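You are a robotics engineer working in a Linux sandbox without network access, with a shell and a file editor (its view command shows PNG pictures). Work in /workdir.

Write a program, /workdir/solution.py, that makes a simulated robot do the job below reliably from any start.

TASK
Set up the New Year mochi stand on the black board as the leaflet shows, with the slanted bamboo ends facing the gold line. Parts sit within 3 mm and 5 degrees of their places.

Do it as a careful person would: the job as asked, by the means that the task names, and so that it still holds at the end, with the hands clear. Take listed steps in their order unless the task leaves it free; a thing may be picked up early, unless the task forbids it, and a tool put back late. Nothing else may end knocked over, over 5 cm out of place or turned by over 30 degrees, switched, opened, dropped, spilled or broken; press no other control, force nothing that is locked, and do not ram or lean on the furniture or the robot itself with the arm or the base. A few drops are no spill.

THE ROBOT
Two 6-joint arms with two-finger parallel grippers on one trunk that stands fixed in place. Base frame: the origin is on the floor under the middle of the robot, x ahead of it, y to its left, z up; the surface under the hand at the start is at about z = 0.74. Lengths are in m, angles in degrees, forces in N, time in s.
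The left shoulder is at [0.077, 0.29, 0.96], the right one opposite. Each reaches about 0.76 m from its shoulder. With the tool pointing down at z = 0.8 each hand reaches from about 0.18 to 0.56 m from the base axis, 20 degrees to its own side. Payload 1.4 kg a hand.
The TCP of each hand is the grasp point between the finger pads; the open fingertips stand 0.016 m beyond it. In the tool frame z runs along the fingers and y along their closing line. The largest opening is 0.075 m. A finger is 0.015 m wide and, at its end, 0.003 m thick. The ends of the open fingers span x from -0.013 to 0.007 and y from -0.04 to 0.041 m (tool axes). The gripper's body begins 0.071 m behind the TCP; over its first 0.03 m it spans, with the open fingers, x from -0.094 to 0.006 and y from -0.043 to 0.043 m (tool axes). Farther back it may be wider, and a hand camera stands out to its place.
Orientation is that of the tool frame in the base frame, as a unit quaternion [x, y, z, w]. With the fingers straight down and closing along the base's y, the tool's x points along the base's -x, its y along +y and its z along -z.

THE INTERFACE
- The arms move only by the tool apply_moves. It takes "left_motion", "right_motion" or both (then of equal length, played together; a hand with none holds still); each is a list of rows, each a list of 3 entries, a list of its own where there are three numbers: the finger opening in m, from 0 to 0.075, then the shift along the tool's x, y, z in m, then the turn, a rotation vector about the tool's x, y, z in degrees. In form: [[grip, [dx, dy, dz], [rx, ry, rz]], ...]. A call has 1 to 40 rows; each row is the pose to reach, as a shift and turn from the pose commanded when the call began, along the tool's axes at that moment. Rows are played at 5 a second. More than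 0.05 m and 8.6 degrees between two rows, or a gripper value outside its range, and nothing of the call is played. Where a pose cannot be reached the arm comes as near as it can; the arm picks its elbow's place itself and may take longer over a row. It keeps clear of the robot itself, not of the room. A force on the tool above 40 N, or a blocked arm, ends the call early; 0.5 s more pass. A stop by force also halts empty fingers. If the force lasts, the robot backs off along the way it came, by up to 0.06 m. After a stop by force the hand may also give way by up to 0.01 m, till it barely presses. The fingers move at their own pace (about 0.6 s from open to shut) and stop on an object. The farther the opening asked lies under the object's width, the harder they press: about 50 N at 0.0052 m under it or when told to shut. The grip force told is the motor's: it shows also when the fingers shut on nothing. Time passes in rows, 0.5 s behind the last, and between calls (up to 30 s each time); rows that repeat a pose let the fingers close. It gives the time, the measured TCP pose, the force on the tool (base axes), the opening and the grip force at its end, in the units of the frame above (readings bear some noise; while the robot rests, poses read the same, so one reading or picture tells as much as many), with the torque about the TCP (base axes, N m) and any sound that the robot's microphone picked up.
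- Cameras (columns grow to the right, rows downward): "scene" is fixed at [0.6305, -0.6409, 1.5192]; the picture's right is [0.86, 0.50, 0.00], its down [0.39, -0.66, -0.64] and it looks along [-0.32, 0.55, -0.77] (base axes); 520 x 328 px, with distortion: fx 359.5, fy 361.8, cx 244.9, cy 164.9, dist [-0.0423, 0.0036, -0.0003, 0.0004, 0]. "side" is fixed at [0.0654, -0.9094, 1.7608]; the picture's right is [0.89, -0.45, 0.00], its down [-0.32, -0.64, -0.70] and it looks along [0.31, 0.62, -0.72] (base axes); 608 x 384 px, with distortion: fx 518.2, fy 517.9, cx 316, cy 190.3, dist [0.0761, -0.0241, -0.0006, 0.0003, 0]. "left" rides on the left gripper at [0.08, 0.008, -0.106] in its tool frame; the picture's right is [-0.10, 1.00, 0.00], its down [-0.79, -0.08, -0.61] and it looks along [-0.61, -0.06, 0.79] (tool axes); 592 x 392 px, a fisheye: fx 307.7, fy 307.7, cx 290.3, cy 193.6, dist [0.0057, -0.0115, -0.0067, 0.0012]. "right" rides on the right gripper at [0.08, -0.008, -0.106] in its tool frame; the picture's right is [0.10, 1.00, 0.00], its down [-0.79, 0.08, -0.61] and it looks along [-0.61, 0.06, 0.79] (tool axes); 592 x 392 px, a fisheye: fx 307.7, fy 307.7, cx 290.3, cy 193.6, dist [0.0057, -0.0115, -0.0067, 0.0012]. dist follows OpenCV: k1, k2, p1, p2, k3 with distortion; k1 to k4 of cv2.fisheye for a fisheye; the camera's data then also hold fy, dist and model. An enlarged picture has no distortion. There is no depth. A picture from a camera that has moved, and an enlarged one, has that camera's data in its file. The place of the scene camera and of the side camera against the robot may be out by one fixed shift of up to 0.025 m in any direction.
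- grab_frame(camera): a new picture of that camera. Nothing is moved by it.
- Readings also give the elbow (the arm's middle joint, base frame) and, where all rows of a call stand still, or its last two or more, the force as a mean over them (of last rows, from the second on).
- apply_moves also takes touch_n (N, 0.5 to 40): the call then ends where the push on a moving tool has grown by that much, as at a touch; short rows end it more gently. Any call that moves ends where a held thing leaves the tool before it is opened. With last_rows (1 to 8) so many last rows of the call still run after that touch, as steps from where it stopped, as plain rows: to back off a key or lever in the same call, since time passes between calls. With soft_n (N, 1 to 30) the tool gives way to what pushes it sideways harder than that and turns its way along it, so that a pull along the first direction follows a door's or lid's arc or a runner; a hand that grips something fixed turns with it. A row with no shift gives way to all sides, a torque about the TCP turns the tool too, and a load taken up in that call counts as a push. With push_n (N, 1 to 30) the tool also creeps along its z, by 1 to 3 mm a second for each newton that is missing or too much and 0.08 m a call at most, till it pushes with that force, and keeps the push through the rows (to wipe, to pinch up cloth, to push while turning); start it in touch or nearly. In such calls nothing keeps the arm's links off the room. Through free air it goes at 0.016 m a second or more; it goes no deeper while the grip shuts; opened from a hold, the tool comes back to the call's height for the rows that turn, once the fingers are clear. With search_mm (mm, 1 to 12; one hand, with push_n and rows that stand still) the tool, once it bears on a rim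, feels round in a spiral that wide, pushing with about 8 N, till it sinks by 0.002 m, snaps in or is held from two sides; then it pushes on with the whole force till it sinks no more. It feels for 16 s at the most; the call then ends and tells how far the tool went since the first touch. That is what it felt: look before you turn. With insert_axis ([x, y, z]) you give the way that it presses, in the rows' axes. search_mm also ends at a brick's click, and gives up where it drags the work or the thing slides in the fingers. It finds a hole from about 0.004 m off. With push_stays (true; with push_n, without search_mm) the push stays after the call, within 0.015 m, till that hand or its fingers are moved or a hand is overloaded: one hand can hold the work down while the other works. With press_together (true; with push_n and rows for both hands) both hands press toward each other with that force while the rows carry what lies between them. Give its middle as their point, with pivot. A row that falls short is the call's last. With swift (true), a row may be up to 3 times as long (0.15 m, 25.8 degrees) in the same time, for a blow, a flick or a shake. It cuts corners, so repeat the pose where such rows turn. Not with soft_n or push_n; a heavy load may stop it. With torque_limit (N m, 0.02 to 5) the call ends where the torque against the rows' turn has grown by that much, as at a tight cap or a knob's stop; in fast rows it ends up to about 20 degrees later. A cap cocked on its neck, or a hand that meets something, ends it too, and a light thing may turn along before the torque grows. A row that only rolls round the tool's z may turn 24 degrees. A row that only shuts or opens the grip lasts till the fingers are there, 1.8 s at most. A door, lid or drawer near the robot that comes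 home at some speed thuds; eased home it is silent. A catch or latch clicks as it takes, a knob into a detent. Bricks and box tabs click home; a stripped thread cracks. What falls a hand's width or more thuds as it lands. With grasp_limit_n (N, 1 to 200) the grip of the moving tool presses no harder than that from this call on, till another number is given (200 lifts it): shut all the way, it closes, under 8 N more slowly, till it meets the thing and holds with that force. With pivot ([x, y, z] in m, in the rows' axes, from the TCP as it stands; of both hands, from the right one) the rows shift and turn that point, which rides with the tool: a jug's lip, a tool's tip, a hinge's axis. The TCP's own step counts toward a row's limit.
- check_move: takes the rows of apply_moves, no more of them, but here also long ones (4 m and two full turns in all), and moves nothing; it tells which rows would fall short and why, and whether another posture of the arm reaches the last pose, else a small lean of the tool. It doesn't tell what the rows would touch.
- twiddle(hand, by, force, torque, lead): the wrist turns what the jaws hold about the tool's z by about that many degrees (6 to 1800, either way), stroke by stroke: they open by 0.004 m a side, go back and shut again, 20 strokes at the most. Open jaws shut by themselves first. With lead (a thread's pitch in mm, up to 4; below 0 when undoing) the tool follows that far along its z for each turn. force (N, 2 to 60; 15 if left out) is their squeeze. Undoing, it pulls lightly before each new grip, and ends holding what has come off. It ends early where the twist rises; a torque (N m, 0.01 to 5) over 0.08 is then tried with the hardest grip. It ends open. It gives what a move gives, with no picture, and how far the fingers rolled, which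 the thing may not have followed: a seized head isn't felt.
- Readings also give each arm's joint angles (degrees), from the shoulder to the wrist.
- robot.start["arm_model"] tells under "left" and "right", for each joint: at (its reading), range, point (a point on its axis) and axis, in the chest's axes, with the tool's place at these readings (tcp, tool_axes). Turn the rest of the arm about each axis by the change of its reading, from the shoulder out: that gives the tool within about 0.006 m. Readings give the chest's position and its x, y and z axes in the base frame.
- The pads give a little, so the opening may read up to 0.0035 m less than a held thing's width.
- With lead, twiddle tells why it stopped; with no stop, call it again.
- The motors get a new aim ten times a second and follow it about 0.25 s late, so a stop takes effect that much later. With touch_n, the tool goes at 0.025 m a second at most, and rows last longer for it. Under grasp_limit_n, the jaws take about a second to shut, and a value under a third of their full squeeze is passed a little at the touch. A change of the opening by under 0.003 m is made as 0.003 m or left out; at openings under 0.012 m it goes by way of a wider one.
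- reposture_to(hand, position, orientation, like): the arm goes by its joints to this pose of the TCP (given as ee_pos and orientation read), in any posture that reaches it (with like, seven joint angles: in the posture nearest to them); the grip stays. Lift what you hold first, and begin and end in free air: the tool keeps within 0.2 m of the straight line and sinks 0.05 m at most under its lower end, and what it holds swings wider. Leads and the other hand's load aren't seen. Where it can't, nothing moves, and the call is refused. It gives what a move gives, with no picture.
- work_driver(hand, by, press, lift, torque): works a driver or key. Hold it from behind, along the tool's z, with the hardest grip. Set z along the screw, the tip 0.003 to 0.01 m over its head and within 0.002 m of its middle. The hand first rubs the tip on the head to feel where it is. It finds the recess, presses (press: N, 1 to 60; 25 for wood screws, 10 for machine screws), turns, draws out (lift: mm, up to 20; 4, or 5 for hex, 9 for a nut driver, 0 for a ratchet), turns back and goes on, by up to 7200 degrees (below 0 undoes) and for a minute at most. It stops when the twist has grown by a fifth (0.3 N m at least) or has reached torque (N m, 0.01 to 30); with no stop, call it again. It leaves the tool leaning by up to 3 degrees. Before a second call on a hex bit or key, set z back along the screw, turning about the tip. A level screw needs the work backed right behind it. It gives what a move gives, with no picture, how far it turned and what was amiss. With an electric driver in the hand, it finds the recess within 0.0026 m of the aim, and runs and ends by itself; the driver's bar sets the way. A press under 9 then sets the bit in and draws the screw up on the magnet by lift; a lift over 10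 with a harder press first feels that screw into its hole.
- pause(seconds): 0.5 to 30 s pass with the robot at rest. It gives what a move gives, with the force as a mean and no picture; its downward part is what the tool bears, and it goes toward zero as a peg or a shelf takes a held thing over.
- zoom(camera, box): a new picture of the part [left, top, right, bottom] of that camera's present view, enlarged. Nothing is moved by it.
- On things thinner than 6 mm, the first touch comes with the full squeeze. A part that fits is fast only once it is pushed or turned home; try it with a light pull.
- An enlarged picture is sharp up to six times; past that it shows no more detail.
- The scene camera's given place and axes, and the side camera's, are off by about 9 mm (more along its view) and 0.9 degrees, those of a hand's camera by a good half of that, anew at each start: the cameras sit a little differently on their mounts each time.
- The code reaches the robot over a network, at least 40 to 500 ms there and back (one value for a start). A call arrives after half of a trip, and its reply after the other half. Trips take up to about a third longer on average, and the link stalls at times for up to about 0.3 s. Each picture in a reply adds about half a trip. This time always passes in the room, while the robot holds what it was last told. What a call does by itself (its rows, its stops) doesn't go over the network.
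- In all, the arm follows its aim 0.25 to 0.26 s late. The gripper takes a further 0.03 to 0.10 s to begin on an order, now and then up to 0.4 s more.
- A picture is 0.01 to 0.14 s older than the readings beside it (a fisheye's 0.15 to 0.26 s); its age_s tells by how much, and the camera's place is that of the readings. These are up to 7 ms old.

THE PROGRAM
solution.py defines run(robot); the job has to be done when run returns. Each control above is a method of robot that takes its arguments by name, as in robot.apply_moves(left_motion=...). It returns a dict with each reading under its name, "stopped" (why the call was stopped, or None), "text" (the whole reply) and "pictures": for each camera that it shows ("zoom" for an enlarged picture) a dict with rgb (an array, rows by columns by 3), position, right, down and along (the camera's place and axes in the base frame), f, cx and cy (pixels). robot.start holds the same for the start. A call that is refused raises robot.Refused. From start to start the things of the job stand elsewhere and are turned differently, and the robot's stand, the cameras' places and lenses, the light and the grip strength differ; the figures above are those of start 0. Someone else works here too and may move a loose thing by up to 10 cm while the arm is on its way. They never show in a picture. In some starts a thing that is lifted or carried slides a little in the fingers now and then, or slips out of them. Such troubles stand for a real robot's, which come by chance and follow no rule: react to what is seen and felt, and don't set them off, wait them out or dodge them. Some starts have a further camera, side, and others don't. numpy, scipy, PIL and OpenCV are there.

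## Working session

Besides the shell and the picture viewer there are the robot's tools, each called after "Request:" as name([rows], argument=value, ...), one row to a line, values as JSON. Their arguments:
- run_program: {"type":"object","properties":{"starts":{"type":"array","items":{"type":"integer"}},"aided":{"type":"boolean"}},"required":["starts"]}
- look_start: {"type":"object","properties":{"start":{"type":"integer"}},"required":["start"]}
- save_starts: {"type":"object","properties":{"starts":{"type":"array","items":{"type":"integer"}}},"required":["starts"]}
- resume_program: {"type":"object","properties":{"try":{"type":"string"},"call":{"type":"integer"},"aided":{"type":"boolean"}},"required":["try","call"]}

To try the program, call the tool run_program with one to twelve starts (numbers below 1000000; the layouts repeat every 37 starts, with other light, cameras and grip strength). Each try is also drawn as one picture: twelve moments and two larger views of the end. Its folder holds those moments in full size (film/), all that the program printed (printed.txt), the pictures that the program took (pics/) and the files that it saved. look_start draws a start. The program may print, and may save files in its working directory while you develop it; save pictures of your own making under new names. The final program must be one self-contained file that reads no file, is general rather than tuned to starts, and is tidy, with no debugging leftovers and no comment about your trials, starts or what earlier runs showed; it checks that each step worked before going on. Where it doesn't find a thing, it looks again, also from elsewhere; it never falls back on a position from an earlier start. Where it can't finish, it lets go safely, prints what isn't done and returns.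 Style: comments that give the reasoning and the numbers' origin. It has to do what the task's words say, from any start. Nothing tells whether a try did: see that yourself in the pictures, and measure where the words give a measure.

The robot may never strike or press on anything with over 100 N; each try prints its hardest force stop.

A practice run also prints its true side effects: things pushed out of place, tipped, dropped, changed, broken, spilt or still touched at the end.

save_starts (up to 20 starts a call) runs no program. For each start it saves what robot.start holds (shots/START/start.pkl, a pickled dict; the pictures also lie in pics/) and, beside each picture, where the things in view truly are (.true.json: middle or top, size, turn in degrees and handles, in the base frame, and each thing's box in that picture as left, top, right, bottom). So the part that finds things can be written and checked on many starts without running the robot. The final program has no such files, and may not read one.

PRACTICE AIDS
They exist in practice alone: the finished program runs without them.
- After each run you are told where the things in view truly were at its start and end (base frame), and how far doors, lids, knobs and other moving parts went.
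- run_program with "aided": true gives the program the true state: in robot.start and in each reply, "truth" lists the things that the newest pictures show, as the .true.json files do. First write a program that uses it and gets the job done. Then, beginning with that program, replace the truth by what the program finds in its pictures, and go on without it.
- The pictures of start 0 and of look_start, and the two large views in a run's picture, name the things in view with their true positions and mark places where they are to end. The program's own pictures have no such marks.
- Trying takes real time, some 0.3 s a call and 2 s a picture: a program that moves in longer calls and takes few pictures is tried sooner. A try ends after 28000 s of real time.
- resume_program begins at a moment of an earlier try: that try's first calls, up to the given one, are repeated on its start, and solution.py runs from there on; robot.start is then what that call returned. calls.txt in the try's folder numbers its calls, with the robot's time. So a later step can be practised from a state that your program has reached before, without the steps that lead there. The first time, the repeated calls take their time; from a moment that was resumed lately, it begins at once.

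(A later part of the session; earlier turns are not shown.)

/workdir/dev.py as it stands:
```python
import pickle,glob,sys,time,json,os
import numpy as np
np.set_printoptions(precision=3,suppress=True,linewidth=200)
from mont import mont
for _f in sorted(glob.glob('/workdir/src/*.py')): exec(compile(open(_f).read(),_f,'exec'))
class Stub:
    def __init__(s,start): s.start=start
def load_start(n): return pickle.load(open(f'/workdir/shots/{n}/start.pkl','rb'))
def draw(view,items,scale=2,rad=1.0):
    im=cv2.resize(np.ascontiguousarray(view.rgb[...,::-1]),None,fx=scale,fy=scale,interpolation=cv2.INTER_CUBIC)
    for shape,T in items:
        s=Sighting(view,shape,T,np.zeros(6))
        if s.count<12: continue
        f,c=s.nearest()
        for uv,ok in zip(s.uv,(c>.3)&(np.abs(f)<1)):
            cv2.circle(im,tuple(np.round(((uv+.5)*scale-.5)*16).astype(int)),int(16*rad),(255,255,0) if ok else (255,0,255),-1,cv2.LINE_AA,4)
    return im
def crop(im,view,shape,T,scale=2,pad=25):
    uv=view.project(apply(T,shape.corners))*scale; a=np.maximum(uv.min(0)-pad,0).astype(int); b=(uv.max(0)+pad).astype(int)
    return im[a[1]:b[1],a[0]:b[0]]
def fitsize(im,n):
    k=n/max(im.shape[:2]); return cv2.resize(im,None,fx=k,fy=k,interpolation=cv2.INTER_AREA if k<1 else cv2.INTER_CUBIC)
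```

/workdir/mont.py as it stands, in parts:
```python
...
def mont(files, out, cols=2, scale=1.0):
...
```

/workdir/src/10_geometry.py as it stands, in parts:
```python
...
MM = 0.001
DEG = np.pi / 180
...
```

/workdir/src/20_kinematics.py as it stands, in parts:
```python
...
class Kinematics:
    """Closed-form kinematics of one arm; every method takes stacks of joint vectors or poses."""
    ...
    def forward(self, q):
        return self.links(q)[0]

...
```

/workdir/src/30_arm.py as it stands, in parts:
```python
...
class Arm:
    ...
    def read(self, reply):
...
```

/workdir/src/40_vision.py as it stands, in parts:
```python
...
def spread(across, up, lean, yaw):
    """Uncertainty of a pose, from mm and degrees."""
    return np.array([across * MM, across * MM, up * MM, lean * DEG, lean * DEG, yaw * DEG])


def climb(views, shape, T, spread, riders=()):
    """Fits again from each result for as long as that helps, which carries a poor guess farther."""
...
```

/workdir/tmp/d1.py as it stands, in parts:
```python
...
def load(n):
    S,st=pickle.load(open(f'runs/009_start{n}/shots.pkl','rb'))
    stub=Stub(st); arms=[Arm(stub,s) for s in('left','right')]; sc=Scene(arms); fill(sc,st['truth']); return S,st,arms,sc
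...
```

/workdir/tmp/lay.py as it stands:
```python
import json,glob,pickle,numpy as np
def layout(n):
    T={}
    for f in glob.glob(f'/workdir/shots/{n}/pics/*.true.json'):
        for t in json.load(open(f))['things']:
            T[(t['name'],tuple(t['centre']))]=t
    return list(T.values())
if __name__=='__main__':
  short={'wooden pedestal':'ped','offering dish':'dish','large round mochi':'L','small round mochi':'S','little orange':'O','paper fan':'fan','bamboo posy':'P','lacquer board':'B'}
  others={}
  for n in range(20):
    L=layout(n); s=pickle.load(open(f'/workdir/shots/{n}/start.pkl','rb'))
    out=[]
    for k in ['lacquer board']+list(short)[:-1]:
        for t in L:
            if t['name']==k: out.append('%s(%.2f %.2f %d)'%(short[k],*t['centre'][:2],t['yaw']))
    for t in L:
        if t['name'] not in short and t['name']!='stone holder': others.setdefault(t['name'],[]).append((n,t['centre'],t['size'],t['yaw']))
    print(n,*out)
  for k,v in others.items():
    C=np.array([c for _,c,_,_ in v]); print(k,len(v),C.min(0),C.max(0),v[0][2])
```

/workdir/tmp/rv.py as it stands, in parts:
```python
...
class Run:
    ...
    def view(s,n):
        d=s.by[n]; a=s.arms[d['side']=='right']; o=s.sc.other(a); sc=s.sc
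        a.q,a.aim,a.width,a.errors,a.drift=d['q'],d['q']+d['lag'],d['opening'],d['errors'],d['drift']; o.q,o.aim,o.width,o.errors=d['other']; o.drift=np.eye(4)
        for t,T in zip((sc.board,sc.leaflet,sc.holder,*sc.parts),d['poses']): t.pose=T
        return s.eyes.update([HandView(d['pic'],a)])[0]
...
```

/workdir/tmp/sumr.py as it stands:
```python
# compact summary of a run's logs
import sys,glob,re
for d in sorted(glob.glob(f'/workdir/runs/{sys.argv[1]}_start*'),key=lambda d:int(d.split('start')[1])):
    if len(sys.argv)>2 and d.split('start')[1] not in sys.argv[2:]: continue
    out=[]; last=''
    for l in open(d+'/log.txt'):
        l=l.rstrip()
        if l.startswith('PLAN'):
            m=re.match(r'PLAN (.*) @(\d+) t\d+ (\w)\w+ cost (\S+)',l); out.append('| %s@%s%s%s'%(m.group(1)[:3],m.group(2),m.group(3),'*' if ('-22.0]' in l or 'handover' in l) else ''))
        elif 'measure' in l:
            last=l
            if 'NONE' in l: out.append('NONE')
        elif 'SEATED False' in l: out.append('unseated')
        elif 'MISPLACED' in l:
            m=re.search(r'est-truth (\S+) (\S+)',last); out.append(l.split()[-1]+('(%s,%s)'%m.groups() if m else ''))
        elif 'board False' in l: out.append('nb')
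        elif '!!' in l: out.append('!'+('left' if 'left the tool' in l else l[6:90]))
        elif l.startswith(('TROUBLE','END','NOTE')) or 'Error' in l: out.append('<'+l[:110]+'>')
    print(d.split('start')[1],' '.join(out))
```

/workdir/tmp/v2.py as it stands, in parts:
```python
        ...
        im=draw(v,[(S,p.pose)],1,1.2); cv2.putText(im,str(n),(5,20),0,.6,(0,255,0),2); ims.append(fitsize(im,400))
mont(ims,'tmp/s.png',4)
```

View /workdir/runs/020_start1/film.png

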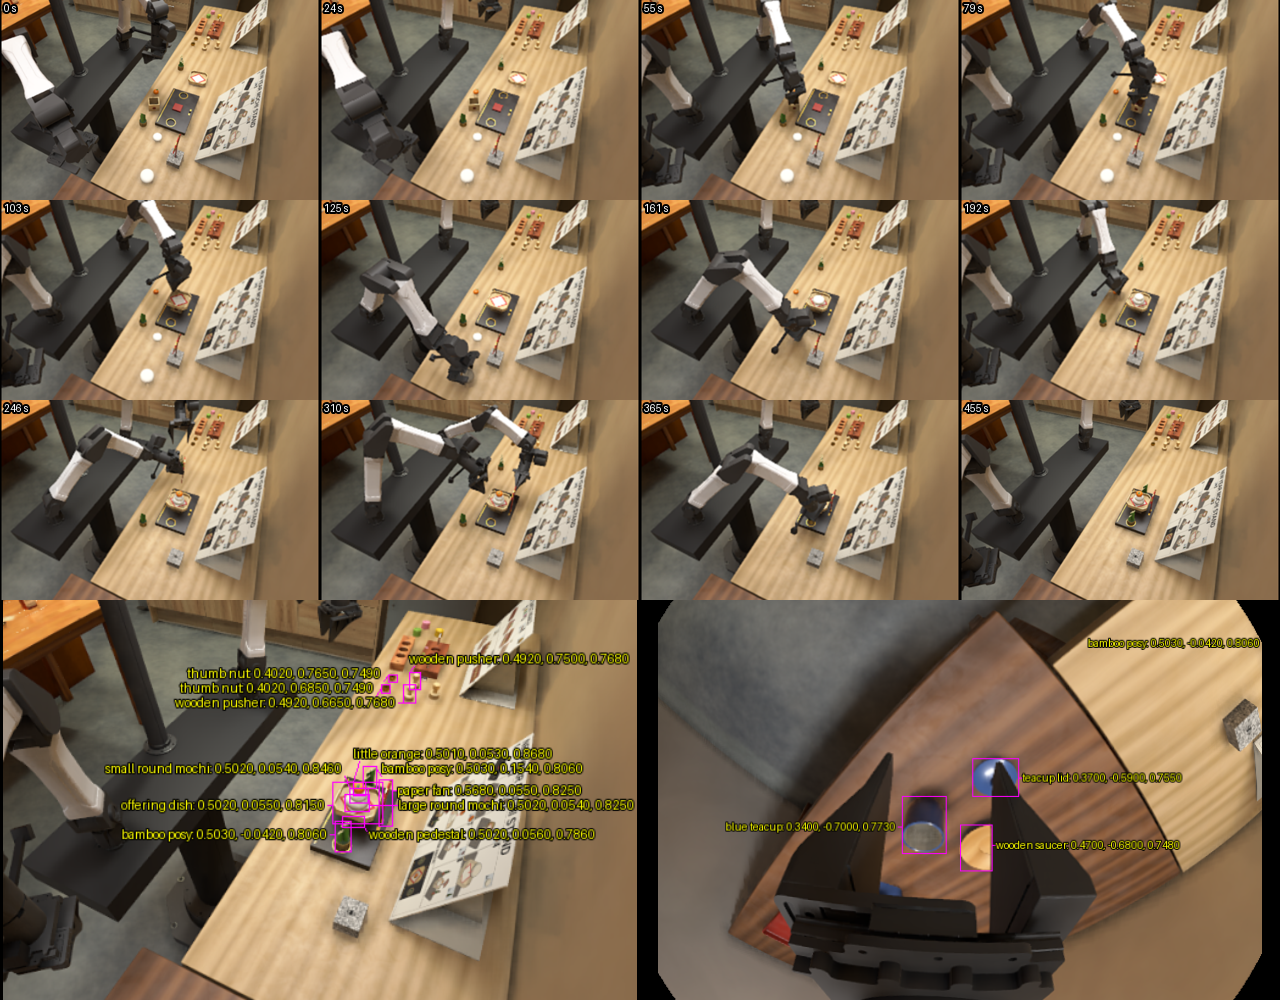

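```bash
cd /workdir; python3 tmp/sumr.py 020; for s in 18; do echo == $s; awk '/PLAN fan/{f=1} f' runs/020_start$s/log.txt | grep -v '^  File\|^    \|Traceback' | cut -c1-170; done; awk '/PLAN dish/{f=1} f' runs/020_start5/log.txt | grep -v '^  File\|^    \|Traceback' | cut -c1-170
```

```text
1 | ped@20l 0.17(0.5,-0.0) | dis@40l 0.22(0.3,0.6) | lar@65r 0.22(-0.3,0.7) | sma@87r 0.56(-0.4,0.5) | ora@108l 0.55(0.7,0.4) | fan@126r* | fan@149l unseated unseated 0.47(-1.3,-0.1) | pos@208r unseated unseated 0.67(-0.7,0.2) | pos@251l | pos@255l 0.52(-0.2,0.3) <END @279 t455 cpu 40>
5 | ped@20r 0.12(0.1,0.0) | dis@39l unseated unseated unseated unseated <TROUBLE @107 t189 the dish won't go into its place> <END @107 t189 cpu 21>
16 | ped@20l 0.17(0.5,-0.2) | dis@47l 0.22(-0.1,0.4) | lar@73r 0.46(-0.2,0.8) | sma@93r 0.32(-0.1,-0.6) | ora@115r 0.21(0.8,0.9) | fan@135r 0.36(-0.2,0.8) | pos@170l | pos@182l 0.23(-0.3,1.0) | pos@197r 0.36(-0.1,0.5) <END @223 t363 cpu 31>
18 | ped@20l | ped@32l 0.24(0.7,-0.1) | dis@43l 0.45(-0.0,0.2) | lar@64r unseated unseated 0.82(0.1,-0.1) | lar@107l 0.40(-1.0,0.2) | sma@126l 0.78(0.5,-0.1) | sma@146l 0.43(-0.6,1.2) | ora@166l 0.53(1.1,0.4) | fan@187r | fan@204r unseated 0.74(0.2,0.5) | fan@243r NONE <TROUBLE @266 t417 the fan isn't in the hand as it should be> <END @266 t417 cpu 30>
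== 18
PLAN fan @187 t304 right cost 1.0 69/24  > 70/21 goal [66.0, 0.0, -17.0] 
  measure fan @191 t315 q0.66 n258 [-0.2 -0.9 -3.4 | -0.1 -0.7 3.1] est-truth 0.7 -1.8 z-4.9 yaw 3.5 lean 1.1/1
  approach @192 t320 [-1.4 -0.9 -4.7 | -0.4 0.5 -0.4]
  measure fan @194 t320 q0.60 n278 [-0.5 0.1 0.0 | -0.0 -0.1 3.0] est-truth -0.1 -1.8 z-4.9 yaw 6.5 lean 1.3/1
  nudge [-0.7 2.5 -0.2 | 0.4 -1.3 -2.0]
  nudge [0.2 -0.5 0.1 | 0.5 -1.6 -2.3]
  grip @197 t325 0.0 -> 2.0 mm 60.4 N
  watch @200 t337 left face 0.86
  board True q0.87 n244 seen [5.1 0.5 1.8 | 0.0 -0.7 -0.1] drift [-1.0 0.5 -1.0 | -0.0 0.1 -0.0]
  board True q0.93 n429 seen [0.7 -1.8 -0.2 | -0.1 -0.1 -0.1] drift [-0.6 0.5 0.2 | 0.1 0.0 0.0]
  measure fan @204 t337 q0.94 n327 [5.1 2.6 8.5 | 0.2 -2.5 1.3] est-truth 0.5 0.6 z1.2 yaw 3.2 lean 0.8/1
PLAN fan @204 t337 right cost 0.5 70/23 held > 70/22 goal [66.0, 0.0, -17.0] 
  watch @207 t350 left face 0.92
  board True q0.92 n236 seen [0.9 0.2 1.1 | -0.1 -0.1 -0.0] drift [-0.5 0.0 -0.7 | 0.0 0.1 0.0]
  board True q0.96 n402 seen [0.5 -1.1 0.4 | -0.1 -0.1 -0.0] drift [-0.4 0.7 -0.2 | 0.1 0.1 0.0]
  measure fan @211 t350 q0.91 n317 [0.3 -0.5 0.5 | 0.1 -0.2 0.2] est-truth 0.1 0.2 z1.6 yaw 3.1 lean 0.7/1
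  board True q0.88 n241 seen [-1.7 -0.9 -0.6 | 0.2 -0.2 0.0] drift [0.8 0.6 -0.1 | -0.1 0.2 -0.0]
  board True q0.95 n407 seen [0.4 -0.1 0.5 | -0.1 -0.1 -0.1] drift [-0.7 0.7 -0.6 | 0.1 0.1 0.0]
  measure fan @216 t353 q0.89 n307 [-0.7 0.2 0.0 | 0.0 0.5 0.3] est-truth 0.6 0.2 z1.5 yaw 3.7 lean 0.5/1
  approach @217 t357 [-0.2 1.1 1.2 | 0.2 -0.4 0.3]
  nudge [1.6 -1.3 -3.2 | -0.5 0.0 -0.6]
  nudge [-1.4 -1.1 -3.3 | -0.5 1.4 -1.2]
  nudge [-1.1 -0.7 -3.5 | -0.5 1.4 -1.3]
  nudge [1.5 1.2 -0.9 | 0.0 1.4 -1.9]
  board True q0.75 n415 seen [-0.0 0.0 0.0 | 0.0 0.0 -0.0] drift [0.1 0.7 -1.0 | -0.3 -0.1 0.3]
  board True q0.97 n438 seen [1.5 -0.5 2.3 | -0.1 -0.1 0.0] drift [-1.8 0.9 -2.4 | 0.2 0.2 0.0]
  measure fan @226 t367 q0.86 n280 [-0.5 0.5 -0.1 | 0.3 0.3 -0.5] est-truth -0.1 0.1 z3.2 yaw 3.6 lean 2.7/2
  SEATED False [1.8 3.1 17.2 | 2.7 -0.6 0.7]
  board True q0.92 n247 seen [0.5 0.2 -1.6 | -0.1 -0.2 0.2] drift [-0.2 0.4 0.4 | -0.1 0.1 0.1]
  board True q0.97 n441 seen [0.3 -0.2 0.5 | -0.0 -0.1 0.0] drift [-1.8 0.8 -2.4 | 0.2 0.3 0.0]
  measure fan @231 t370 q0.87 n299 [0.2 -0.4 0.2 | -0.2 -0.0 0.5] est-truth 0.5 0.1 z2.1 yaw 4.1 lean 0.7/1
  approach @232 t374 [0.4 -0.2 0.6 | 0.1 0.1 0.3]
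  board True q0.82 n339 seen [-0.0 0.0 0.0 | 0.0 0.0 -0.0] drift [0.5 0.3 -1.0 | -0.2 -0.2 0.2]
  board True q0.97 n446 seen [0.3 -0.5 1.0 | -0.1 -0.0 -0.0] drift [-2.1 0.8 -2.9 | 0.3 0.3 0.0]
  measure fan @237 t378 q0.89 n248 [-0.8 0.5 0.0 | 0.4 0.5 -0.5] est-truth 0.3 0.2 z1.3 yaw 3.2 lean 0.4/0
  SEATED True [-0.2 1.8 1.3 | 0.3 0.3 -0.8]
  grip @238 t381 17.0 -> 17.0 mm 0.0 N
  board True q0.92 n166 seen [0.7 0.0 -1.2 | -0.2 -0.1 0.1] drift [-0.2 0.3 0.2 | 0.0 -0.1 0.0]
  board True q0.96 n448 seen [0.3 -0.1 0.7 | -0.0 -0.1 -0.0] drift [-2.1 0.8 -3.2 | 0.3 0.3 0.0]
  measure fan @243 t384 q0.78 n466 [0.0 1.1 1.0 | 0.3 0.2 -3.7] est-truth 0.2 0.5 z1.0 yaw 0.3 lean 0.3/0
  MISPLACED fan 0.74
PLAN fan @243 t384 right cost 1.2 70/23  > 70/21 goal [66.0, 0.0, -17.0] 
  board True q0.94 n178 seen [0.3 -0.1 0.9 | -0.1 -0.0 0.1] drift [-0.3 0.1 -0.9 | 0.1 0.0 -0.1]
  measure fan @247 t392 q0.69 n258 [-0.5 1.1 -0.0 | -0.2 0.3 -0.3] est-truth 0.1 1.9 z0.9 yaw 0.0 lean 0.4/0
  approach @248 t397 [1.7 -2.1 -0.3 | 0.1 -0.1 -0.3]
  board True q0.76 n445 seen [-0.0 0.1 0.0 | 0.0 0.0 -0.0] drift [0.7 0.1 -0.7 | -0.2 -0.1 0.1]
  measure fan @250 t397 q0.57 n304 [0.6 -0.2 0.3 | 0.0 -0.3 0.1] est-truth 0.3 1.7 z1.3 yaw 0.1 lean 0.2/0
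  nudge [-4.4 -0.7 -6.4 | -0.0 1.3 0.5]
  nudge [1.9 3.7 0.8 | 1.6 -0.1 0.4]
  nudge [1.4 -1.2 -1.4 | 1.7 0.3 0.7]
  grip @254 t403 0.0 -> 2.0 mm 60.0 N
  watch @257 t414 left face 0.94
  board True q0.83 n280 seen [0.2 -0.1 -0.0 | -0.0 -0.1 -0.1] drift [-5.4 -2.4 -3.1 | -0.1 -0.0 0.0]
  board True q0.97 n513 seen [-3.9 -3.9 -2.3 | 0.2 0.0 -0.4] drift [1.1 0.1 2.0 | -0.2 0.0 -0.0]
  measure fan @261 t414 q0.92 n255 [-0.9 -0.4 -0.2 | 0.2 -0.1 4.3] est-truth -0.5 -0.4 z1.8 yaw 3.3 lean 1.6/1
  measure fan @266 t417 q0.41 n412 NONE
TROUBLE @266 t417 the fan isn't in the hand as it should be
<run_path>.Trouble: the fan isn't in the hand as it should be

END @266 t417 cpu 30
PLAN dish @39 t82 left cost 0.3 40/58  > 40/37 goal [0.0, 0.0, 40.0] 
  measure dish @43 t94 q0.78 n420 [-2.4 0.4 3.9 | 0.4 0.0 -0.1] est-truth -1.9 1.4 z4.6 yaw 0.2 lean 0.5/0
  approach @44 t99 [-0.2 3.1 0.2 | -0.1 0.1 0.3]
  measure dish @46 t99 q0.74 n370 [0.1 1.4 0.1 | -0.0 -0.0 0.1] est-truth -1.8 2.8 z4.7 yaw 0.4 lean 0.5/0
  grip @47 t101 0.0 -> 2.3 mm 57.2 N
  board True q0.99 n392 seen [-1.5 1.3 3.2 | 0.2 0.3 0.5] drift [0.4 -0.3 -0.2 | 0.0 -0.0 -0.1]
  measure dish @51 t107 q0.92 n339 [1.0 -0.1 -0.3 | -0.3 -0.1 0.2] est-truth 0.1 -0.1 z1.3 yaw -0.5 lean 0.6/1
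  board True q0.99 n378 seen [0.7 -0.1 0.8 | -0.0 -0.0 0.1] drift [-0.0 -0.2 -0.2 | -0.0 -0.0 -0.0]
  measure dish @54 t110 q0.90 n339 [-0.0 -0.1 0.0 | -0.1 0.1 -0.1] est-truth 0.4 0.4 z2.5 yaw 0.3 lean 1.4/2
  board True q0.95 n426 seen [-0.7 -0.2 -0.2 | -0.0 0.1 -0.0] drift [0.4 0.1 -0.1 | 0.0 -0.1 -0.0]
  measure dish @57 t113 q0.88 n339 [-0.1 0.0 -0.1 | 0.0 0.0 0.1] est-truth 0.2 0.3 z1.3 yaw -0.1 lean 0.5/1
  approach @58 t117 [-3.9 1.5 -4.3 | 0.2 1.1 -0.0]
  nudge [0.5 -1.8 -3.4 | -0.5 0.1 0.2]
  nudge [0.6 0.2 -4.1 | 0.6 -0.2 -0.6]
  nudge [0.4 -0.1 -4.2 | 0.5 -0.2 -0.7]
  nudge [0.3 -0.1 -4.4 | 0.6 -0.2 -0.7]
  board True q0.93 n341 seen [1.0 0.6 -0.0 | 0.1 -0.1 0.1] drift [-0.2 -0.1 -0.0 | -0.0 -0.1 -0.0]
  measure dish @65 t126 q0.89 n338 [-0.1 -0.3 0.8 | -0.9 -0.1 -0.1] est-truth -0.1 0.6 z0.4 yaw -0.5 lean 0.7/0
  SEATED False [0.2 -0.5 5.4 | -0.5 -0.4 -0.3]
  board True q0.94 n428 seen [-0.0 -0.7 0.7 | -0.1 0.2 -0.0] drift [-0.1 0.4 -0.4 | 0.1 -0.2 -0.0]
  measure dish @68 t130 q0.89 n339 [0.2 0.3 -0.6 | 0.8 -0.1 0.2] est-truth -0.4 -0.0 z1.6 yaw 0.4 lean 1.0/1
  approach @69 t134 [-1.5 0.9 -4.7 | 0.5 0.6 -0.5]
  nudge [-0.9 -0.1 -5.3 | 0.4 0.2 -1.1]
  nudge [-1.2 0.5 -6.1 | 0.5 0.3 -1.3]
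  nudge [-0.6 1.0 -5.9 | 0.8 0.2 -1.4]
  nudge [2.1 -1.2 5.8 | 0.1 -0.7 -1.5]
  board True q0.88 n345 seen [-0.3 0.1 -0.4 | 0.0 -0.2 -0.1] drift [0.2 0.1 0.0 | 0.1 -0.0 0.1]
  measure dish @76 t144 q0.90 n339 [-0.2 -0.2 0.4 | -0.5 0.0 -0.4] est-truth -0.2 -0.3 z0.9 yaw 0.3 lean 0.5/0
  SEATED False [1.1 -0.3 5.9 | -0.2 -0.5 -0.5]
  board True q0.95 n428 seen [0.8 0.6 0.4 | 0.1 0.1 0.1] drift [-0.5 -0.4 -0.3 | -0.0 -0.2 0.0]
  measure dish @79 t148 q0.89 n339 [0.1 0.2 -0.4 | 0.5 0.0 0.3] est-truth -0.3 0.7 z1.3 yaw 0.3 lean 0.3/1
  board True q0.92 n448 seen [-0.6 -0.7 -0.0 | -0.1 -0.0 -0.1] drift [0.0 0.1 -0.1 | 0.1 -0.1 0.1]
  measure dish @82 t150 q0.91 n339 [0.0 -0.0 -0.1 | 0.1 -0.0 -0.1] est-truth -0.9 -0.2 z0.8 yaw 0.4 lean 0.2/0
  approach @83 t155 [-1.5 0.6 -3.8 | 0.3 0.6 -0.0]
  nudge [-2.0 1.3 -6.5 | 0.4 0.7 0.3]
  nudge [-1.4 1.8 -11.5 | 0.7 0.4 -0.2]
  nudge [1.3 -0.0 -0.5 | 0.4 -0.6 -0.5]
  nudge [1.2 -0.5 0.8 | 0.5 -0.8 -1.1]
  board True q0.87 n356 seen [-0.4 0.2 -0.4 | 0.0 -0.2 0.1] drift [0.3 -0.0 0.2 | 0.1 0.1 -0.0]
  measure dish @90 t165 q0.90 n339 [-0.1 -0.2 0.5 | -0.6 -0.0 -0.2] est-truth -0.2 0.4 z1.7 yaw 0.3 lean 1.0/1
  SEATED False [1.1 -1.8 6.7 | -1.0 -0.1 -0.5]
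  board True q0.96 n401 seen [1.0 0.2 0.6 | 0.1 0.2 0.0] drift [-0.6 -0.2 -0.3 | -0.0 -0.1 -0.0]
  measure dish @93 t169 q0.90 n339 [0.1 0.2 -0.4 | 0.5 0.0 0.3] est-truth -0.4 0.1 z1.6 yaw 0.3 lean 0.6/1
  board True q0.95 n434 seen [-0.2 0.5 -0.2 | 0.1 0.0 -0.0] drift [-0.3 -0.5 -0.1 | -0.1 -0.1 -0.0]
  measure dish @96 t172 q0.91 n339 [0.0 -0.0 -0.1 | 0.0 0.0 -0.2] est-truth -1.0 0.2 z0.9 yaw -0.5 lean 0.4/1
  approach @97 t176 [-2.4 0.8 -5.9 | 0.1 0.7 -0.1]
  nudge [1.1 0.9 -3.9 | 0.1 -0.2 0.3]
  nudge [-0.1 -1.2 -4.2 | -0.3 0.1 0.1]
  nudge [-1.7 -1.5 -4.9 | -0.2 0.4 -0.7]
  nudge [-0.8 -1.3 -4.8 | -0.2 0.2 -0.1]
  board True q0.89 n342 seen [-0.7 -0.6 -0.3 | -0.2 -0.1 -0.1] drift [0.3 0.1 0.2 | 0.1 0.0 0.0]
  measure dish @104 t185 q0.90 n338 [-0.2 -0.4 0.9 | -0.9 0.0 -0.2] est-truth -0.1 0.5 z1.0 yaw -0.5 lean 0.6/0
  SEATED False [1.2 -0.6 6.0 | -0.5 -0.4 -0.3]
  board True q0.96 n422 seen [0.9 0.5 0.2 | 0.1 0.1 0.1] drift [-0.5 -0.3 0.0 | -0.0 -0.1 -0.0]
  measure dish @107 t189 q0.90 n338 [0.2 0.4 -0.7 | 0.8 -0.0 0.3] est-truth -0.5 -0.0 z1.3 yaw 0.0 lean 0.9/1
TROUBLE @107 t189 the dish won't go into its place
<run_path>.Trouble: the dish won't go into its place

END @107 t189 cpu 21
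```

```bash
cd /workdir; cat > tmp/m5.py <<'E'
from p1 import *
run=sys.argv[1]; a,b=int(sys.argv[2]),int(sys.argv[3])
M=pickle.load(open(f'runs/{run}/moves.pkl','rb')); st=pickle.load(open(f'runs/{run}/views.pkl','rb'))[1]
txt=open(f'runs/{run}/calls_text.txt').read().split('--- ')
K={s:Kinematics(st,s) for s in('left','right')}
f=lambda v:' '.join('%5.2f'%x for x in v/DEG)
for m in M:
    if a<=m['n']+1<=b:
        t=txt[m['n']+1]; F=[l.split(': ')[1] for l in t.split('\n') if l.startswith(m['side']+'_contact_force')][0]
        k=K[m['side']]
        print(m['n']+1,m['by'][:6].ljust(6),len(m['path']),'want',f(m['path'][-1]-m['at0']),'| miss',f(m['at1']-m['path'][-1]),'| lag',f(m['aim1']-m['q1']),'dz %.1f'%((k.forward(m['at1'])-k.forward(m['path'][-1]))[2,3]/MM),F)
print(f(m['q1']))
E
export PYTHONPATH=$PYTHONPATH:/workdir/tmp; python3 tmp/m5.py 020_start5 47 107; echo;  python3 tmp/m5.py 020_start18 248 266
```

```text
48 line   5 want -0.01 -3.23 -1.41  4.65 -0.01 -0.01 | miss -0.01  0.36 -0.02  0.25  0.32  0.04 | lag -0.03 -2.56 -0.91  0.53  0.48  0.51 dz -3.8 [0.4, -0.5, -3.5]
49 travel 12 want 42.97  5.64 -25.57 19.75 48.37 67.59 | miss  0.87  0.88 -0.56  0.60 -0.06  0.07 | lag -0.14  0.86  1.37 -1.67  0.99  0.71 dz -6.3 [0.4, -1.2, 1.1]
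52 line   4 want -0.84 -1.20  0.22  0.14 -0.23 -0.48 | miss -0.06  0.04  0.96  0.23 -0.42 -0.36 | lag -0.42 -2.38  0.36  0.49 -0.68 -0.44 dz -6.8 [5.4, -6.0, -1.2]
55 line   3 want  0.03  0.12 -1.45  0.12  0.45  0.47 | miss -0.04  0.44  0.21 -0.11 -0.09 -0.08 | lag -0.41  1.29 -1.21  0.57  1.03  0.87 dz -5.5 [-6.5, 5.6, -0.5]
58 approa 8 want  0.06  0.16  2.56 -3.23 -0.05  0.03 | miss  0.00  0.08  0.34  0.68 -0.47  0.27 | lag  0.46  1.20  0.46 -1.75 -0.62  0.58 dz -4.2 [-2.6, 2.3, 2.1]
59 nudge  1 want  0.00  0.00  0.00 -1.04  0.48  0.00 | miss  0.00  0.35 -0.06 -0.43 -0.26  0.21 | lag  0.46  0.88  0.53 -1.16  1.19  0.37 dz -2.6 [1.1, -0.3, 0.8]
60 nudge  1 want  0.00  0.00  0.00  0.00  0.18 -1.15 | miss  0.04  0.03  0.00 -0.11  0.22 -0.22 | lag  0.42  0.85  0.52 -1.06  0.97 -0.59 dz 0.1 [-2.4, 2.5, 0.4]
61 nudge  1 want  0.00  0.00  0.00  0.00  0.00  0.02 | miss  0.02  0.01 -0.00 -0.02 -0.04 -0.05 | lag  0.41  0.85  0.52 -1.04  1.02 -0.56 dz -0.1 [-1.5, 2.7, 0.5]
62 nudge  1 want  0.00  0.00  0.00  0.00  0.00 -0.07 | miss  0.02  0.01  0.00  0.01  0.03  0.06 | lag  0.39  0.84  0.52 -1.05  0.98 -0.63 dz -0.1 [-2.4, 2.3, 0.3]
63 line   8 want -0.04  0.40  1.95 -2.20 -0.12  0.95 | miss  0.06 -0.35 -1.24  1.43  0.52 -0.27 | lag  0.37  1.22  1.88 -2.43 -1.31  1.07 dz 8.9 [2.1, 0.0, 5.5]
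66 line   6 want  0.03 -0.09 -5.79  6.62  0.28  0.19 | miss -0.05 -0.06  0.62 -0.14 -0.09  0.34 | lag  0.39  1.76 -1.61  0.87  1.01  0.72 dz -3.0 [-5.7, 6.5, -1.7]
69 approa 9 want -0.18  0.01  3.24 -4.15 -0.89 -0.34 | miss -0.02  0.37  0.12  0.07 -0.30 -0.47 | lag -0.44  1.41  0.68 -1.17 -0.76 -0.31 dz -4.7 [-0.2, -0.5, 1.6]
70 nudge  1 want  0.00  0.00  0.00 -0.78  0.00 -0.83 | miss -0.04  0.01  0.49 -0.38 -0.19  0.11 | lag -0.40  1.40  0.21 -0.80 -0.58 -0.53 dz -2.5 [1.0, -0.2, 1.8]
71 nudge  1 want  0.00  0.00  0.00 -0.31  0.00 -0.55 | miss -0.02 -0.00  0.12  0.26 -0.02  0.34 | lag -0.38  1.40  0.10 -1.08 -0.56 -0.91 dz -1.1 [-5.6, 4.7, 0.2]
72 nudge  1 want  0.00 -0.57  0.00  0.00  0.00 -0.24 | miss -0.03  0.70 -0.34  0.22  0.10 -0.04 | lag -0.35 -2.99  0.42 -1.29 -0.66 -0.86 dz -5.2 [3.3, -3.2, -2.6]
73 nudge  1 want  0.00 -0.49  0.00  0.00  0.00  0.00 | miss -0.02 -0.52 -0.07 -0.19  0.01 -0.10 | lag -0.33 -2.40  0.49 -1.10 -0.67 -0.77 dz 5.9 [4.7, -4.4, -0.9]
74 line   12 want  0.17  1.36  1.96 -2.02  0.42  1.82 | miss  0.09 -0.82 -0.29  0.52  0.41 -0.61 | lag  0.37  2.47  0.92 -1.58  0.55  1.40 dz 9.2 [-2.3, 2.1, 5.0]
77 line   6 want  0.04 -0.40 -5.10  6.30  0.16  0.63 | miss -0.02 -0.25  1.28 -0.80 -0.06  0.29 | lag  0.36 -2.08 -2.24  1.51  0.63  1.00 dz -3.9 [0.4, 0.4, -2.9]
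80 line   2 want -0.24  0.09 -1.08  0.49 -0.51 -0.54 | miss -0.11 -0.41 -0.21  0.30 -0.54 -0.31 | lag -0.37  2.09 -1.66  1.12 -0.53 -0.50 dz 4.5 [-5.8, 4.9, -1.2]
83 approa 13 want  0.17  0.72  3.56 -4.06  0.41  0.43 | miss -0.00  0.42 -0.20  0.44 -0.19  0.06 | lag  0.47  1.62  0.99 -1.52  1.10  0.74 dz -3.8 [0.7, 1.1, 2.2]
84 nudge  1 want  0.00  0.00  0.00 -0.45  0.17  0.00 | miss  0.03  0.33  0.04  0.40  0.00  0.37 | lag  0.45  1.31  0.95 -1.85  1.09  0.39 dz -4.1 [0.0, 1.9, 1.6]
85 nudge  1 want  0.00  0.00  0.00 -0.76  0.00 -0.75 | miss  0.03  0.05  1.14 -0.80  0.22  0.04 | lag  0.41  1.26 -0.15 -0.93  0.88 -0.84 dz -5.9 [-0.3, 2.4, 0.2]
86 nudge  1 want  0.00 -1.00  0.00  0.00  0.00 -0.28 | miss  0.02  0.14 -0.32  0.01  0.17 -0.23 | lag  0.39 -2.47  0.16 -0.93  0.72 -0.60 dz 0.7 [6.2, -6.1, -0.7]
87 nudge  1 want  0.00  0.00  0.00  0.00 -0.28 -0.71 | miss  0.01 -0.16  0.08 -0.22  0.15  0.08 | lag  0.38 -2.32  0.08 -0.72 -1.04 -0.73 dz 1.6 [5.0, -4.8, -1.4]
88 line   10 want -0.05  1.10  1.50 -1.73 -0.23  1.47 | miss -0.05 -0.72 -0.62  0.81 -0.29 -0.13 | lag -0.42  2.38  0.97 -1.64 -0.84  0.93 dz 9.3 [-4.1, 3.7, 3.7]
91 line   6 want  0.24 -0.44 -4.88  6.19  1.02  0.28 | miss -0.01  0.04  0.90 -0.39 -0.17  0.31 | lag  0.46 -2.38 -1.86  1.12  1.12  0.58 dz -5.3 [0.7, 0.8, -2.7]
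94 line   3 want -0.27 -0.06 -0.99  0.21 -0.48 -0.59 | miss -0.05 -0.21  0.27  0.23 -0.40 -0.12 | lag -0.43 -2.17 -1.88  0.88 -0.65 -0.69 dz -0.2 [-0.1, -0.4, -3.2]
97 approa 11 want  0.08  0.71  2.67 -3.56  0.47  0.26 | miss -0.00  0.25  0.56 -0.12 -0.37  0.11 | lag  0.44  1.47  0.26 -0.99  1.26  0.67 dz -5.9 [1.3, -1.4, 1.6]
98 nudge  1 want  0.00  0.00  0.00 -0.64  0.35  0.00 | miss -0.00  0.01  0.11 -0.17  0.38  0.03 | lag  0.45  1.46  0.16 -0.85  0.87  0.64 dz -0.2 [1.3, 0.6, 1.3]
99 nudge  1 want  0.00  0.00  0.00  0.00 -0.38  0.00 | miss  0.03  0.01  0.04 -0.08 -0.15  0.19 | lag  0.41  1.45  0.12 -0.78 -0.86  0.46 dz -0.3 [-0.4, -1.2, 1.0]
100 nudge  1 want  0.00  0.00  0.00  0.00  0.00 -0.59 | miss -0.03 -0.02  0.07 -0.04 -0.52 -0.16 | lag  0.44  1.46  0.06 -0.75 -0.40 -0.65 dz -0.5 [-3.1, 2.6, 1.5]
101 nudge  1 want  0.00  0.00  0.00  0.00  0.66  0.41 | miss  0.05  0.05 -0.05  0.06 -0.24  0.17 | lag  0.39  1.42  0.11 -0.80  1.17  0.63 dz -0.5 [-0.5, 1.6, 1.0]
102 line   7 want -0.02  0.54  1.58 -2.15  0.29 -0.13 | miss  0.14 -0.50 -0.93  1.09  0.42 -0.31 | lag  0.27  1.93  1.29 -1.98  0.74 -0.47 dz 9.0 [-2.2, 1.2, 6.3]
105 line   6 want  0.10 -0.34 -5.17  6.27  0.36  0.29 | miss -0.12 -0.20  1.27 -0.69 -0.20  0.01 | lag  0.39 -2.15 -2.22  1.40  0.96  0.76 dz -4.7 [0.3, 0.4, -2.6]
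41.96 56.98 50.60 37.63 116.35 30.87

248 approa 18 want  4.54  5.18  5.64 -19.14  2.56  9.18 | miss -0.24  0.02  0.12 -0.42  0.00  0.14 | lag  0.65  1.68  0.66 -0.76  1.14  0.66 dz -0.3 [1.1, -1.3, 1.3]
251 nudge  1 want  0.00  0.00  0.00  0.59 -0.73 -0.62 | miss  0.08  0.01  1.27 -0.47 -0.07  0.38 | lag  0.57  1.67 -0.52  1.20 -1.34 -1.18 dz -6.6 [-1.2, -0.6, 0.7]
252 nudge  1 want  0.00  0.00  0.00 -2.74 -0.54  1.95 | miss  0.04  0.13 -0.09 -1.10 -0.29  0.27 | lag  0.53  1.55 -0.44 -0.11 -1.04  0.54 dz 1.6 [-2.7, -1.4, 0.9]
253 nudge  1 want -0.38  0.00  0.00  1.23 -0.62 -0.84 | miss -0.15  0.40 -0.55  0.45 -0.07 -0.46 | lag -0.33  1.17  0.07  0.32 -1.06 -0.35 dz -1.3 [-5.8, 0.4, 1.6]
255 line   7 want -0.04 -3.13 -4.48  7.67 -0.02 -0.07 | miss -0.03 -0.50  1.56 -1.40 -0.17 -0.03 | lag -0.24 -1.87 -2.46  2.10 -0.69 -0.30 dz -1.8 [-1.0, -0.1, -3.6]
256 travel 8 want -0.57 15.66 -31.15 24.73 -2.33 -9.80 | miss  0.15  0.52  1.87 -1.24 -0.18  0.34 | lag -0.43  1.31 -2.75  1.87 -1.04 -1.12 dz -13.7 [5.5, 1.8, 0.3]
257 travel 20 want 93.44  5.10 20.98 -71.89 19.68 22.46 | miss  0.52  0.53 -0.41 -0.38  0.11  0.51 | lag  0.07  0.54  1.20 -0.97  0.71  0.30 dz -0.4 [-0.2, 1.0, 1.9]
262 line   5 want  0.34 -14.91 26.96 -22.85  3.16 10.03 | miss -0.31 -3.40  2.17 -5.36  1.38 -1.40 | lag  0.78  0.97 -1.22  4.51  0.10  2.14 dz 28.2 [-5.2, -1.0, -1.0]
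13.85 54.09 58.15 23.28 25.42 -42.60
```

```bash
cd /workdir; awk '/PLAN fan/{f=1} f' runs/020_start1/log.txt | grep -v 'board True' | cut -c1-150; echo;  awk '/PLAN posy/{f=1} f' runs/020_start16/log.txt | grep -v 'board True' | cut -c1-150
```

```text
PLAN fan @126 t212 right cost 2.9 70/35  > 70/48 goal [-20.0, 124.0, 58.0] handover
  measure fan @130 t225 q0.93 n244 [-1.9 1.0 2.4 | -0.2 -0.1 -0.5] est-truth -0.2 0.6 z1.1 yaw 0.2 lean 0.4/1
  approach @131 t231 [-0.1 0.1 0.7 | -0.1 -0.3 -0.0]
  measure fan @133 t231 q0.91 n122 [-0.3 -1.1 0.3 | -0.1 -0.2 0.0] est-truth -0.8 -0.3 z1.3 yaw 0.2 lean 0.7/1
  grip @134 t232 0.0 -> 9.1 mm 51.1 N
  watch @137 t246 left face 0.15
  measure fan @139 t246 q0.85 n275 [1.4 -0.1 -1.0 | 0.4 -0.2 0.4] est-truth 0.2 0.7 z0.7 yaw -0.0 lean 0.4/0
  measure fan @143 t256 q0.72 n230 [-0.7 -1.3 -1.3 | 0.2 0.2 -0.4] est-truth -0.2 0.2 z1.3 yaw -0.5 lean 0.5/0
  approach @144 t261 [0.4 1.8 -0.9 | 0.4 -0.0 0.2]
  measure fan @146 t261 q0.77 n226 [-1.1 0.4 -2.1 | -0.1 -0.1 0.2] est-truth -1.5 0.8 z0.2 yaw -0.3 lean 0.4/0
  grip @147 t263 0.0 -> 2.1 mm 51.1 N
  grip @148 t264 24.0 -> 23.9 mm 0.0 N
PLAN fan @149 t268 left cost 0.3 49/19 held > 49/18 goal [66.0, 0.0, -17.0] 
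  watch @152 t286 right face 0.93
  measure fan @156 t286 q0.78 n368 [-0.2 4.4 -1.3 | 1.8 0.1 -0.0] est-truth -0.8 0.8 z2.4 yaw 0.0 lean 1.7/1
  measure fan @161 t289 q0.76 n367 [-0.1 0.6 0.4 | 0.2 -0.0 0.1] est-truth -0.9 1.2 z1.0 yaw -0.1 lean 0.3/0
  approach @162 t293 [-0.1 0.5 -1.9 | -0.1 0.4 0.2]
  nudge [-0.5 -0.6 -1.8 | -0.2 -0.4 -0.6]
  measure fan @168 t298 q0.83 n344 [-1.2 -1.3 0.1 | -0.6 0.5 -0.2] est-truth -0.7 0.2 z2.1 yaw 0.0 lean 1.6/1
  SEATED False [1.0 -2.0 17.1 | -1.6 0.2 0.0]
  measure fan @173 t302 q0.74 n357 [1.1 1.6 -0.1 | 0.7 -0.4 0.1] est-truth -0.9 1.1 z1.8 yaw 0.3 lean 1.9/1
  approach @174 t306 [-1.4 -0.4 -1.3 | -0.0 -0.1 -0.2]
  nudge [-2.5 -1.5 -4.0 | -0.7 -0.5 -1.1]
  nudge [0.5 1.5 -0.9 | -1.5 -1.0 -0.9]
  nudge [1.4 0.1 -0.4 | -1.9 -0.8 -0.5]
  nudge [-0.3 -0.2 -0.4 | -2.1 0.6 0.5]
  measure fan @183 t315 q0.85 n341 [-0.8 -1.3 0.2 | -0.6 0.3 -0.1] est-truth -0.6 0.8 z2.5 yaw -0.5 lean 1.8/2
  SEATED False [0.5 -0.4 15.5 | -1.6 0.7 0.5]
  measure fan @188 t318 q0.74 n359 [0.9 0.0 -0.1 | -0.0 -0.4 0.1] est-truth -0.7 0.3 z1.8 yaw -0.3 lean 1.4/1
  measure fan @193 t321 q0.77 n364 [0.2 0.1 0.0 | -0.0 -0.1 0.0] est-truth -0.4 0.6 z1.4 yaw 0.1 lean 0.1/0
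  approach @194 t325 [-0.0 -0.2 1.0 | -0.4 -0.2 -0.3]
  nudge [1.1 3.0 -2.2 | 0.6 0.0 0.2]
  nudge [-1.6 0.1 -2.0 | -0.3 1.0 0.6]
  nudge [-0.2 -0.3 -1.7 | -0.4 -0.6 -0.7]
  measure fan @202 t333 q0.85 n321 [-0.5 -0.3 -0.1 | 0.0 0.2 -0.0] est-truth -0.6 -0.2 z0.9 yaw 0.2 lean 0.3/1
  SEATED True [0.3 0.2 0.9 | 0.3 0.1 0.2]
  grip @203 t336 17.0 -> 17.2 mm 0.1 N
  measure fan @208 t338 q0.76 n388 [-1.0 -0.1 1.2 | -0.0 -0.1 0.1] est-truth -1.3 -0.1 z1.2 yaw 0.1 lean 0.1/0
  MISPLACED fan 0.47
PLAN posy @208 t338 right cost 0.4 30/51  > 29/56 goal [0.0, -98.0, -7.0] 
  measure posy @212 t347 q0.85 n543 [-3.3 -1.8 -1.1 | -0.4 0.2 -0.9] est-truth -3.6 -1.0 z-0.8 yaw -0.1 lean 0.6/0
  approach @213 t353 [0.9 1.7 1.2 | 0.2 -0.3 0.3]
  measure posy @215 t353 q0.77 n454 [0.8 -0.1 0.3 | 0.1 -0.0 -0.1] est-truth -2.9 -1.2 z-0.5 yaw -0.2 lean 0.5/0
  grip @216 t356 0.0 -> 34.6 mm 25.0 N
  measure posy @220 t362 q0.61 n372 [-0.0 1.1 -0.2 | 0.1 0.2 0.7] est-truth -0.7 -1.1 z0.5 yaw 0.6 lean 0.7/1
  approach @221 t365 [-0.3 -1.0 -1.4 | -0.4 0.1 -0.3]
  nudge [-1.4 -1.4 -2.3 | -0.4 0.6 -0.8]
  nudge [0.1 0.2 -1.7 | -0.1 0.5 -1.8]
  measure posy @226 t371 q0.59 n368 [0.2 -0.1 0.0 | 0.1 0.3 0.9] est-truth 0.5 -0.3 z0.1 yaw 2.1 lean 0.7/1
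  SEATED False [6.0 3.1 7.1 | 0.2 -0.7 1.1]
  measure posy @229 t373 q0.60 n372 [0.0 0.0 -0.0 | 0.0 0.0 0.7] est-truth 0.0 -0.5 z0.9 yaw 2.6 lean 0.6/1
  measure posy @232 t376 q0.61 n372 [-0.1 0.1 -0.0 | 0.1 -0.1 0.4] est-truth 0.1 -0.5 z0.0 yaw 3.2 lean 0.2/1
  approach @233 t379 [-0.1 -0.2 -1.0 | -0.2 0.0 0.1]
  measure posy @236 t382 q0.64 n368 [-0.1 -0.3 0.2 | -0.1 0.1 -0.1] est-truth 0.8 -0.6 z0.6 yaw 2.9 lean 0.3/1
  SEATED False [0.7 1.2 4.6 | -0.3 0.0 -0.1]
  measure posy @239 t385 q0.61 n370 [0.0 0.0 0.0 | -0.0 -0.0 0.3] est-truth 0.1 -0.4 z0.9 yaw 3.1 lean 0.9/1
  measure posy @242 t387 q0.61 n370 [0.0 0.1 -0.1 | 0.0 -0.1 0.0] est-truth 0.2 -0.0 z0.6 yaw 2.9 lean 0.4/1
  approach @243 t391 [-1.6 0.3 -1.6 | -0.1 0.5 -0.2]
  nudge [0.3 0.2 -0.6 | -0.3 -0.5 1.4]
  measure posy @247 t396 q0.62 n361 [0.0 -0.1 0.1 | 0.0 -0.0 -0.4] est-truth 0.6 -0.3 z0.2 yaw 3.4 lean 0.4/0
  SEATED True [0.5 1.1 0.2 | 0.4 0.1 -0.6]
  grip @248 t398 50.0 -> 49.7 mm 0.0 N
  measure posy @251 t401 q0.89 n533 [0.3 1.4 0.8 | 0.1 -0.1 -3.3] est-truth -0.7 0.2 z0.8 yaw 0.7 lean 0.1/0
  MISPLACED posy 0.67
PLAN posy @251 t401 left cost 0.4 39/36  > 40/51 goal [0.0, 98.0, -7.0] 
  measure posy @255 t412 q0.79 n505 [4.0 -1.0 0.7 | -0.4 -0.6 -8.7] est-truth 0.1 0.7 z1.3 yaw -0.1 lean 0.0/0
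PLAN posy @255 t412 left cost 0.4 39/33  > 40/51 goal [0.0, 98.0, -7.0] 
  measure posy @258 t415 q0.80 n480 [-0.1 0.7 0.1 | 0.2 0.0 -0.2] est-truth 0.0 1.2 z1.5 yaw -0.3 lean 0.2/0
  approach @259 t422 [1.7 -0.5 0.2 | 0.1 -0.2 -0.4]
  measure posy @261 t422 q0.76 n411 [0.2 -0.5 -0.9 | 0.3 -0.5 -0.3] est-truth -0.2 0.4 z0.6 yaw -0.6 lean 0.6/0
  grip @262 t424 0.0 -> 34.6 mm 24.8 N
  measure posy @266 t432 q0.72 n329 [0.4 -0.7 -0.1 | -0.4 -0.1 1.4] est-truth -0.4 0.8 z1.7 yaw 0.8 lean 1.0/2
  measure posy @269 t435 q0.70 n329 [0.0 -0.1 -0.0 | 0.0 -0.1 0.2] est-truth 0.6 0.9 z0.4 yaw 1.1 lean 0.2/1
  approach @270 t438 [-1.9 -0.6 -1.6 | -0.1 0.2 -0.3]
  nudge [0.6 -0.4 -1.2 | 0.2 -1.1 -1.9]
  measure posy @274 t442 q0.71 n322 [-0.0 0.1 0.2 | -0.3 0.0 -1.4] est-truth -0.2 0.7 z0.8 yaw -1.1 lean 0.1/1
  SEATED True [0.9 0.7 0.8 | 0.0 -0.1 -1.1]
  grip @275 t444 50.0 -> 49.7 mm 0.1 N
  measure posy @278 t448 q0.90 n470 [0.9 1.2 0.6 | -0.0 -0.1 -0.5] est-truth -0.2 0.3 z0.6 yaw -0.5 lean 0.1/0
  MISPLACED posy 0.52
END @279 t455 cpu 40

PLAN posy @170 t266 left cost 1.0 0/47  > 0/29 goal [0.0, 98.0, -7.0] 
  measure posy @174 t278 q0.79 n548 [-1.2 2.2 1.2 | 0.5 0.2 -2.6] est-truth -1.0 2.6 z1.0 yaw -0.4 lean 0.3/0
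  approach @175 t285 [1.0 0.3 0.7 | 0.2 -0.2 0.0]
  measure posy @177 t285 q0.79 n487 [0.1 -1.3 1.1 | 0.9 -3.2 -0.5] est-truth -0.7 1.5 z3.1 yaw -0.8 lean 3.5/3
  grip @178 t287 0.0 -> 38.2 mm 21.6 N
  measure posy @182 t294 q0.79 n406 [-1.1 1.0 1.7 | 3.4 5.1 -1.9] est-truth -0.6 0.1 z3.8 yaw -0.7 lean 6.4/7
PLAN posy @182 t294 left cost 0.6 2/31 held > 9/30 goal [0.0, 98.0, -7.0] 
  measure posy @185 t297 q0.81 n402 [-0.1 0.2 -0.3 | -0.1 0.2 0.2] est-truth -0.2 0.7 z1.2 yaw -0.8 lean 0.6/1
  approach @186 t300 [-1.9 1.1 -3.0 | 0.6 0.2 -0.2]
  nudge [0.1 0.2 -3.5 | 0.4 -0.2 -0.3]
  nudge [-0.4 0.1 -4.3 | 0.3 -0.2 -0.3]
  nudge [0.0 -0.2 -4.2 | 0.2 -0.2 0.5]
  nudge [-0.5 0.0 -4.6 | 0.3 -0.2 0.1]
  measure posy @193 t309 q0.81 n394 [0.0 -0.3 -0.1 | -0.4 -0.1 -1.3] est-truth -0.6 0.5 z0.8 yaw -0.4 lean 0.4/0
  SEATED True [0.6 -0.6 0.8 | -0.2 -0.3 -1.4]
  grip @194 t310 50.0 -> 49.7 mm 0.0 N
  measure posy @197 t314 q0.81 n545 [0.6 -0.0 0.2 | -0.2 -0.0 -1.1] est-truth -0.3 1.0 z0.2 yaw -0.1 lean 0.2/0
  MISPLACED posy 0.23
PLAN posy @197 t314 right cost 0.4 29/70  > 29/61 goal [0.0, -98.0, -7.0] 
  measure posy @201 t323 q0.84 n543 [1.4 -1.2 0.0 | -0.3 -0.1 -0.1] est-truth 0.6 0.7 z1.3 yaw -0.0 lean 0.1/0
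  approach @202 t329 [-0.8 -0.0 -0.3 | 0.1 0.2 0.2]
  measure posy @204 t329 q0.74 n484 [-0.2 0.1 0.3 | -0.0 -0.2 -0.3] est-truth 0.3 0.8 z1.5 yaw -0.3 lean 0.2/0
  grip @205 t331 0.0 -> 34.6 mm 20.6 N
  measure posy @209 t339 q0.64 n400 [-0.0 0.8 -0.6 | 0.4 0.1 1.6] est-truth -0.0 -0.6 z0.8 yaw 2.3 lean 0.7/1
  measure posy @212 t341 q0.64 n401 [-0.1 -0.0 0.1 | 0.2 0.0 -0.1] est-truth -0.1 -0.0 z0.9 yaw 1.7 lean 0.1/1
  approach @213 t345 [-1.4 -0.8 -1.5 | -0.4 0.3 -0.3]
  nudge [-1.6 -0.5 -0.7 | -0.2 0.5 -0.8]
  nudge [0.2 0.2 -0.2 | -0.0 0.1 -0.9]
  measure posy @218 t350 q0.64 n395 [-0.1 -0.0 -0.1 | -0.1 0.1 0.5] est-truth -0.2 -0.8 z0.4 yaw 2.3 lean 0.2/1
  SEATED True [0.8 0.4 0.4 | 0.2 -0.1 0.3]
  grip @219 t353 50.0 -> 49.7 mm 0.1 N
  measure posy @222 t356 q0.90 n538 [0.8 0.6 0.8 | 0.0 0.0 -1.5] est-truth -0.1 0.5 z0.8 yaw 0.5 lean 0.1/0
  MISPLACED posy 0.36
END @223 t363 cpu 31
```

```bash
cd /workdir; export PYTHONPATH=$PYTHONPATH:/workdir/tmp; cat > tmp/v3.py <<'E'
from rv import *
ims=[]
for a in sys.argv[1:]:
    run,idx,*ns=a.split(':'); R=Run(run)
    for n in ns:
        n=int(n); v=R.view(n); p=R.sc.parts[int(idx)]
        f=climb([v],p.shape,p.pose,spread(2,2,2,2))
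        im=draw(v,[(p.shape,f.pose)],1,1.0); cv2.putText(im,'%d q%.2f'%(n,f.quality),(5,20),0,.6,(0,255,0),2); ims.append(fitsize(im,600))
mont(ims,'tmp/s.png',3)
E
python3 tmp/v3.py 020_start1:6:215:229:251 020_start16:6:174:177:182
```

```text
(no output)
```

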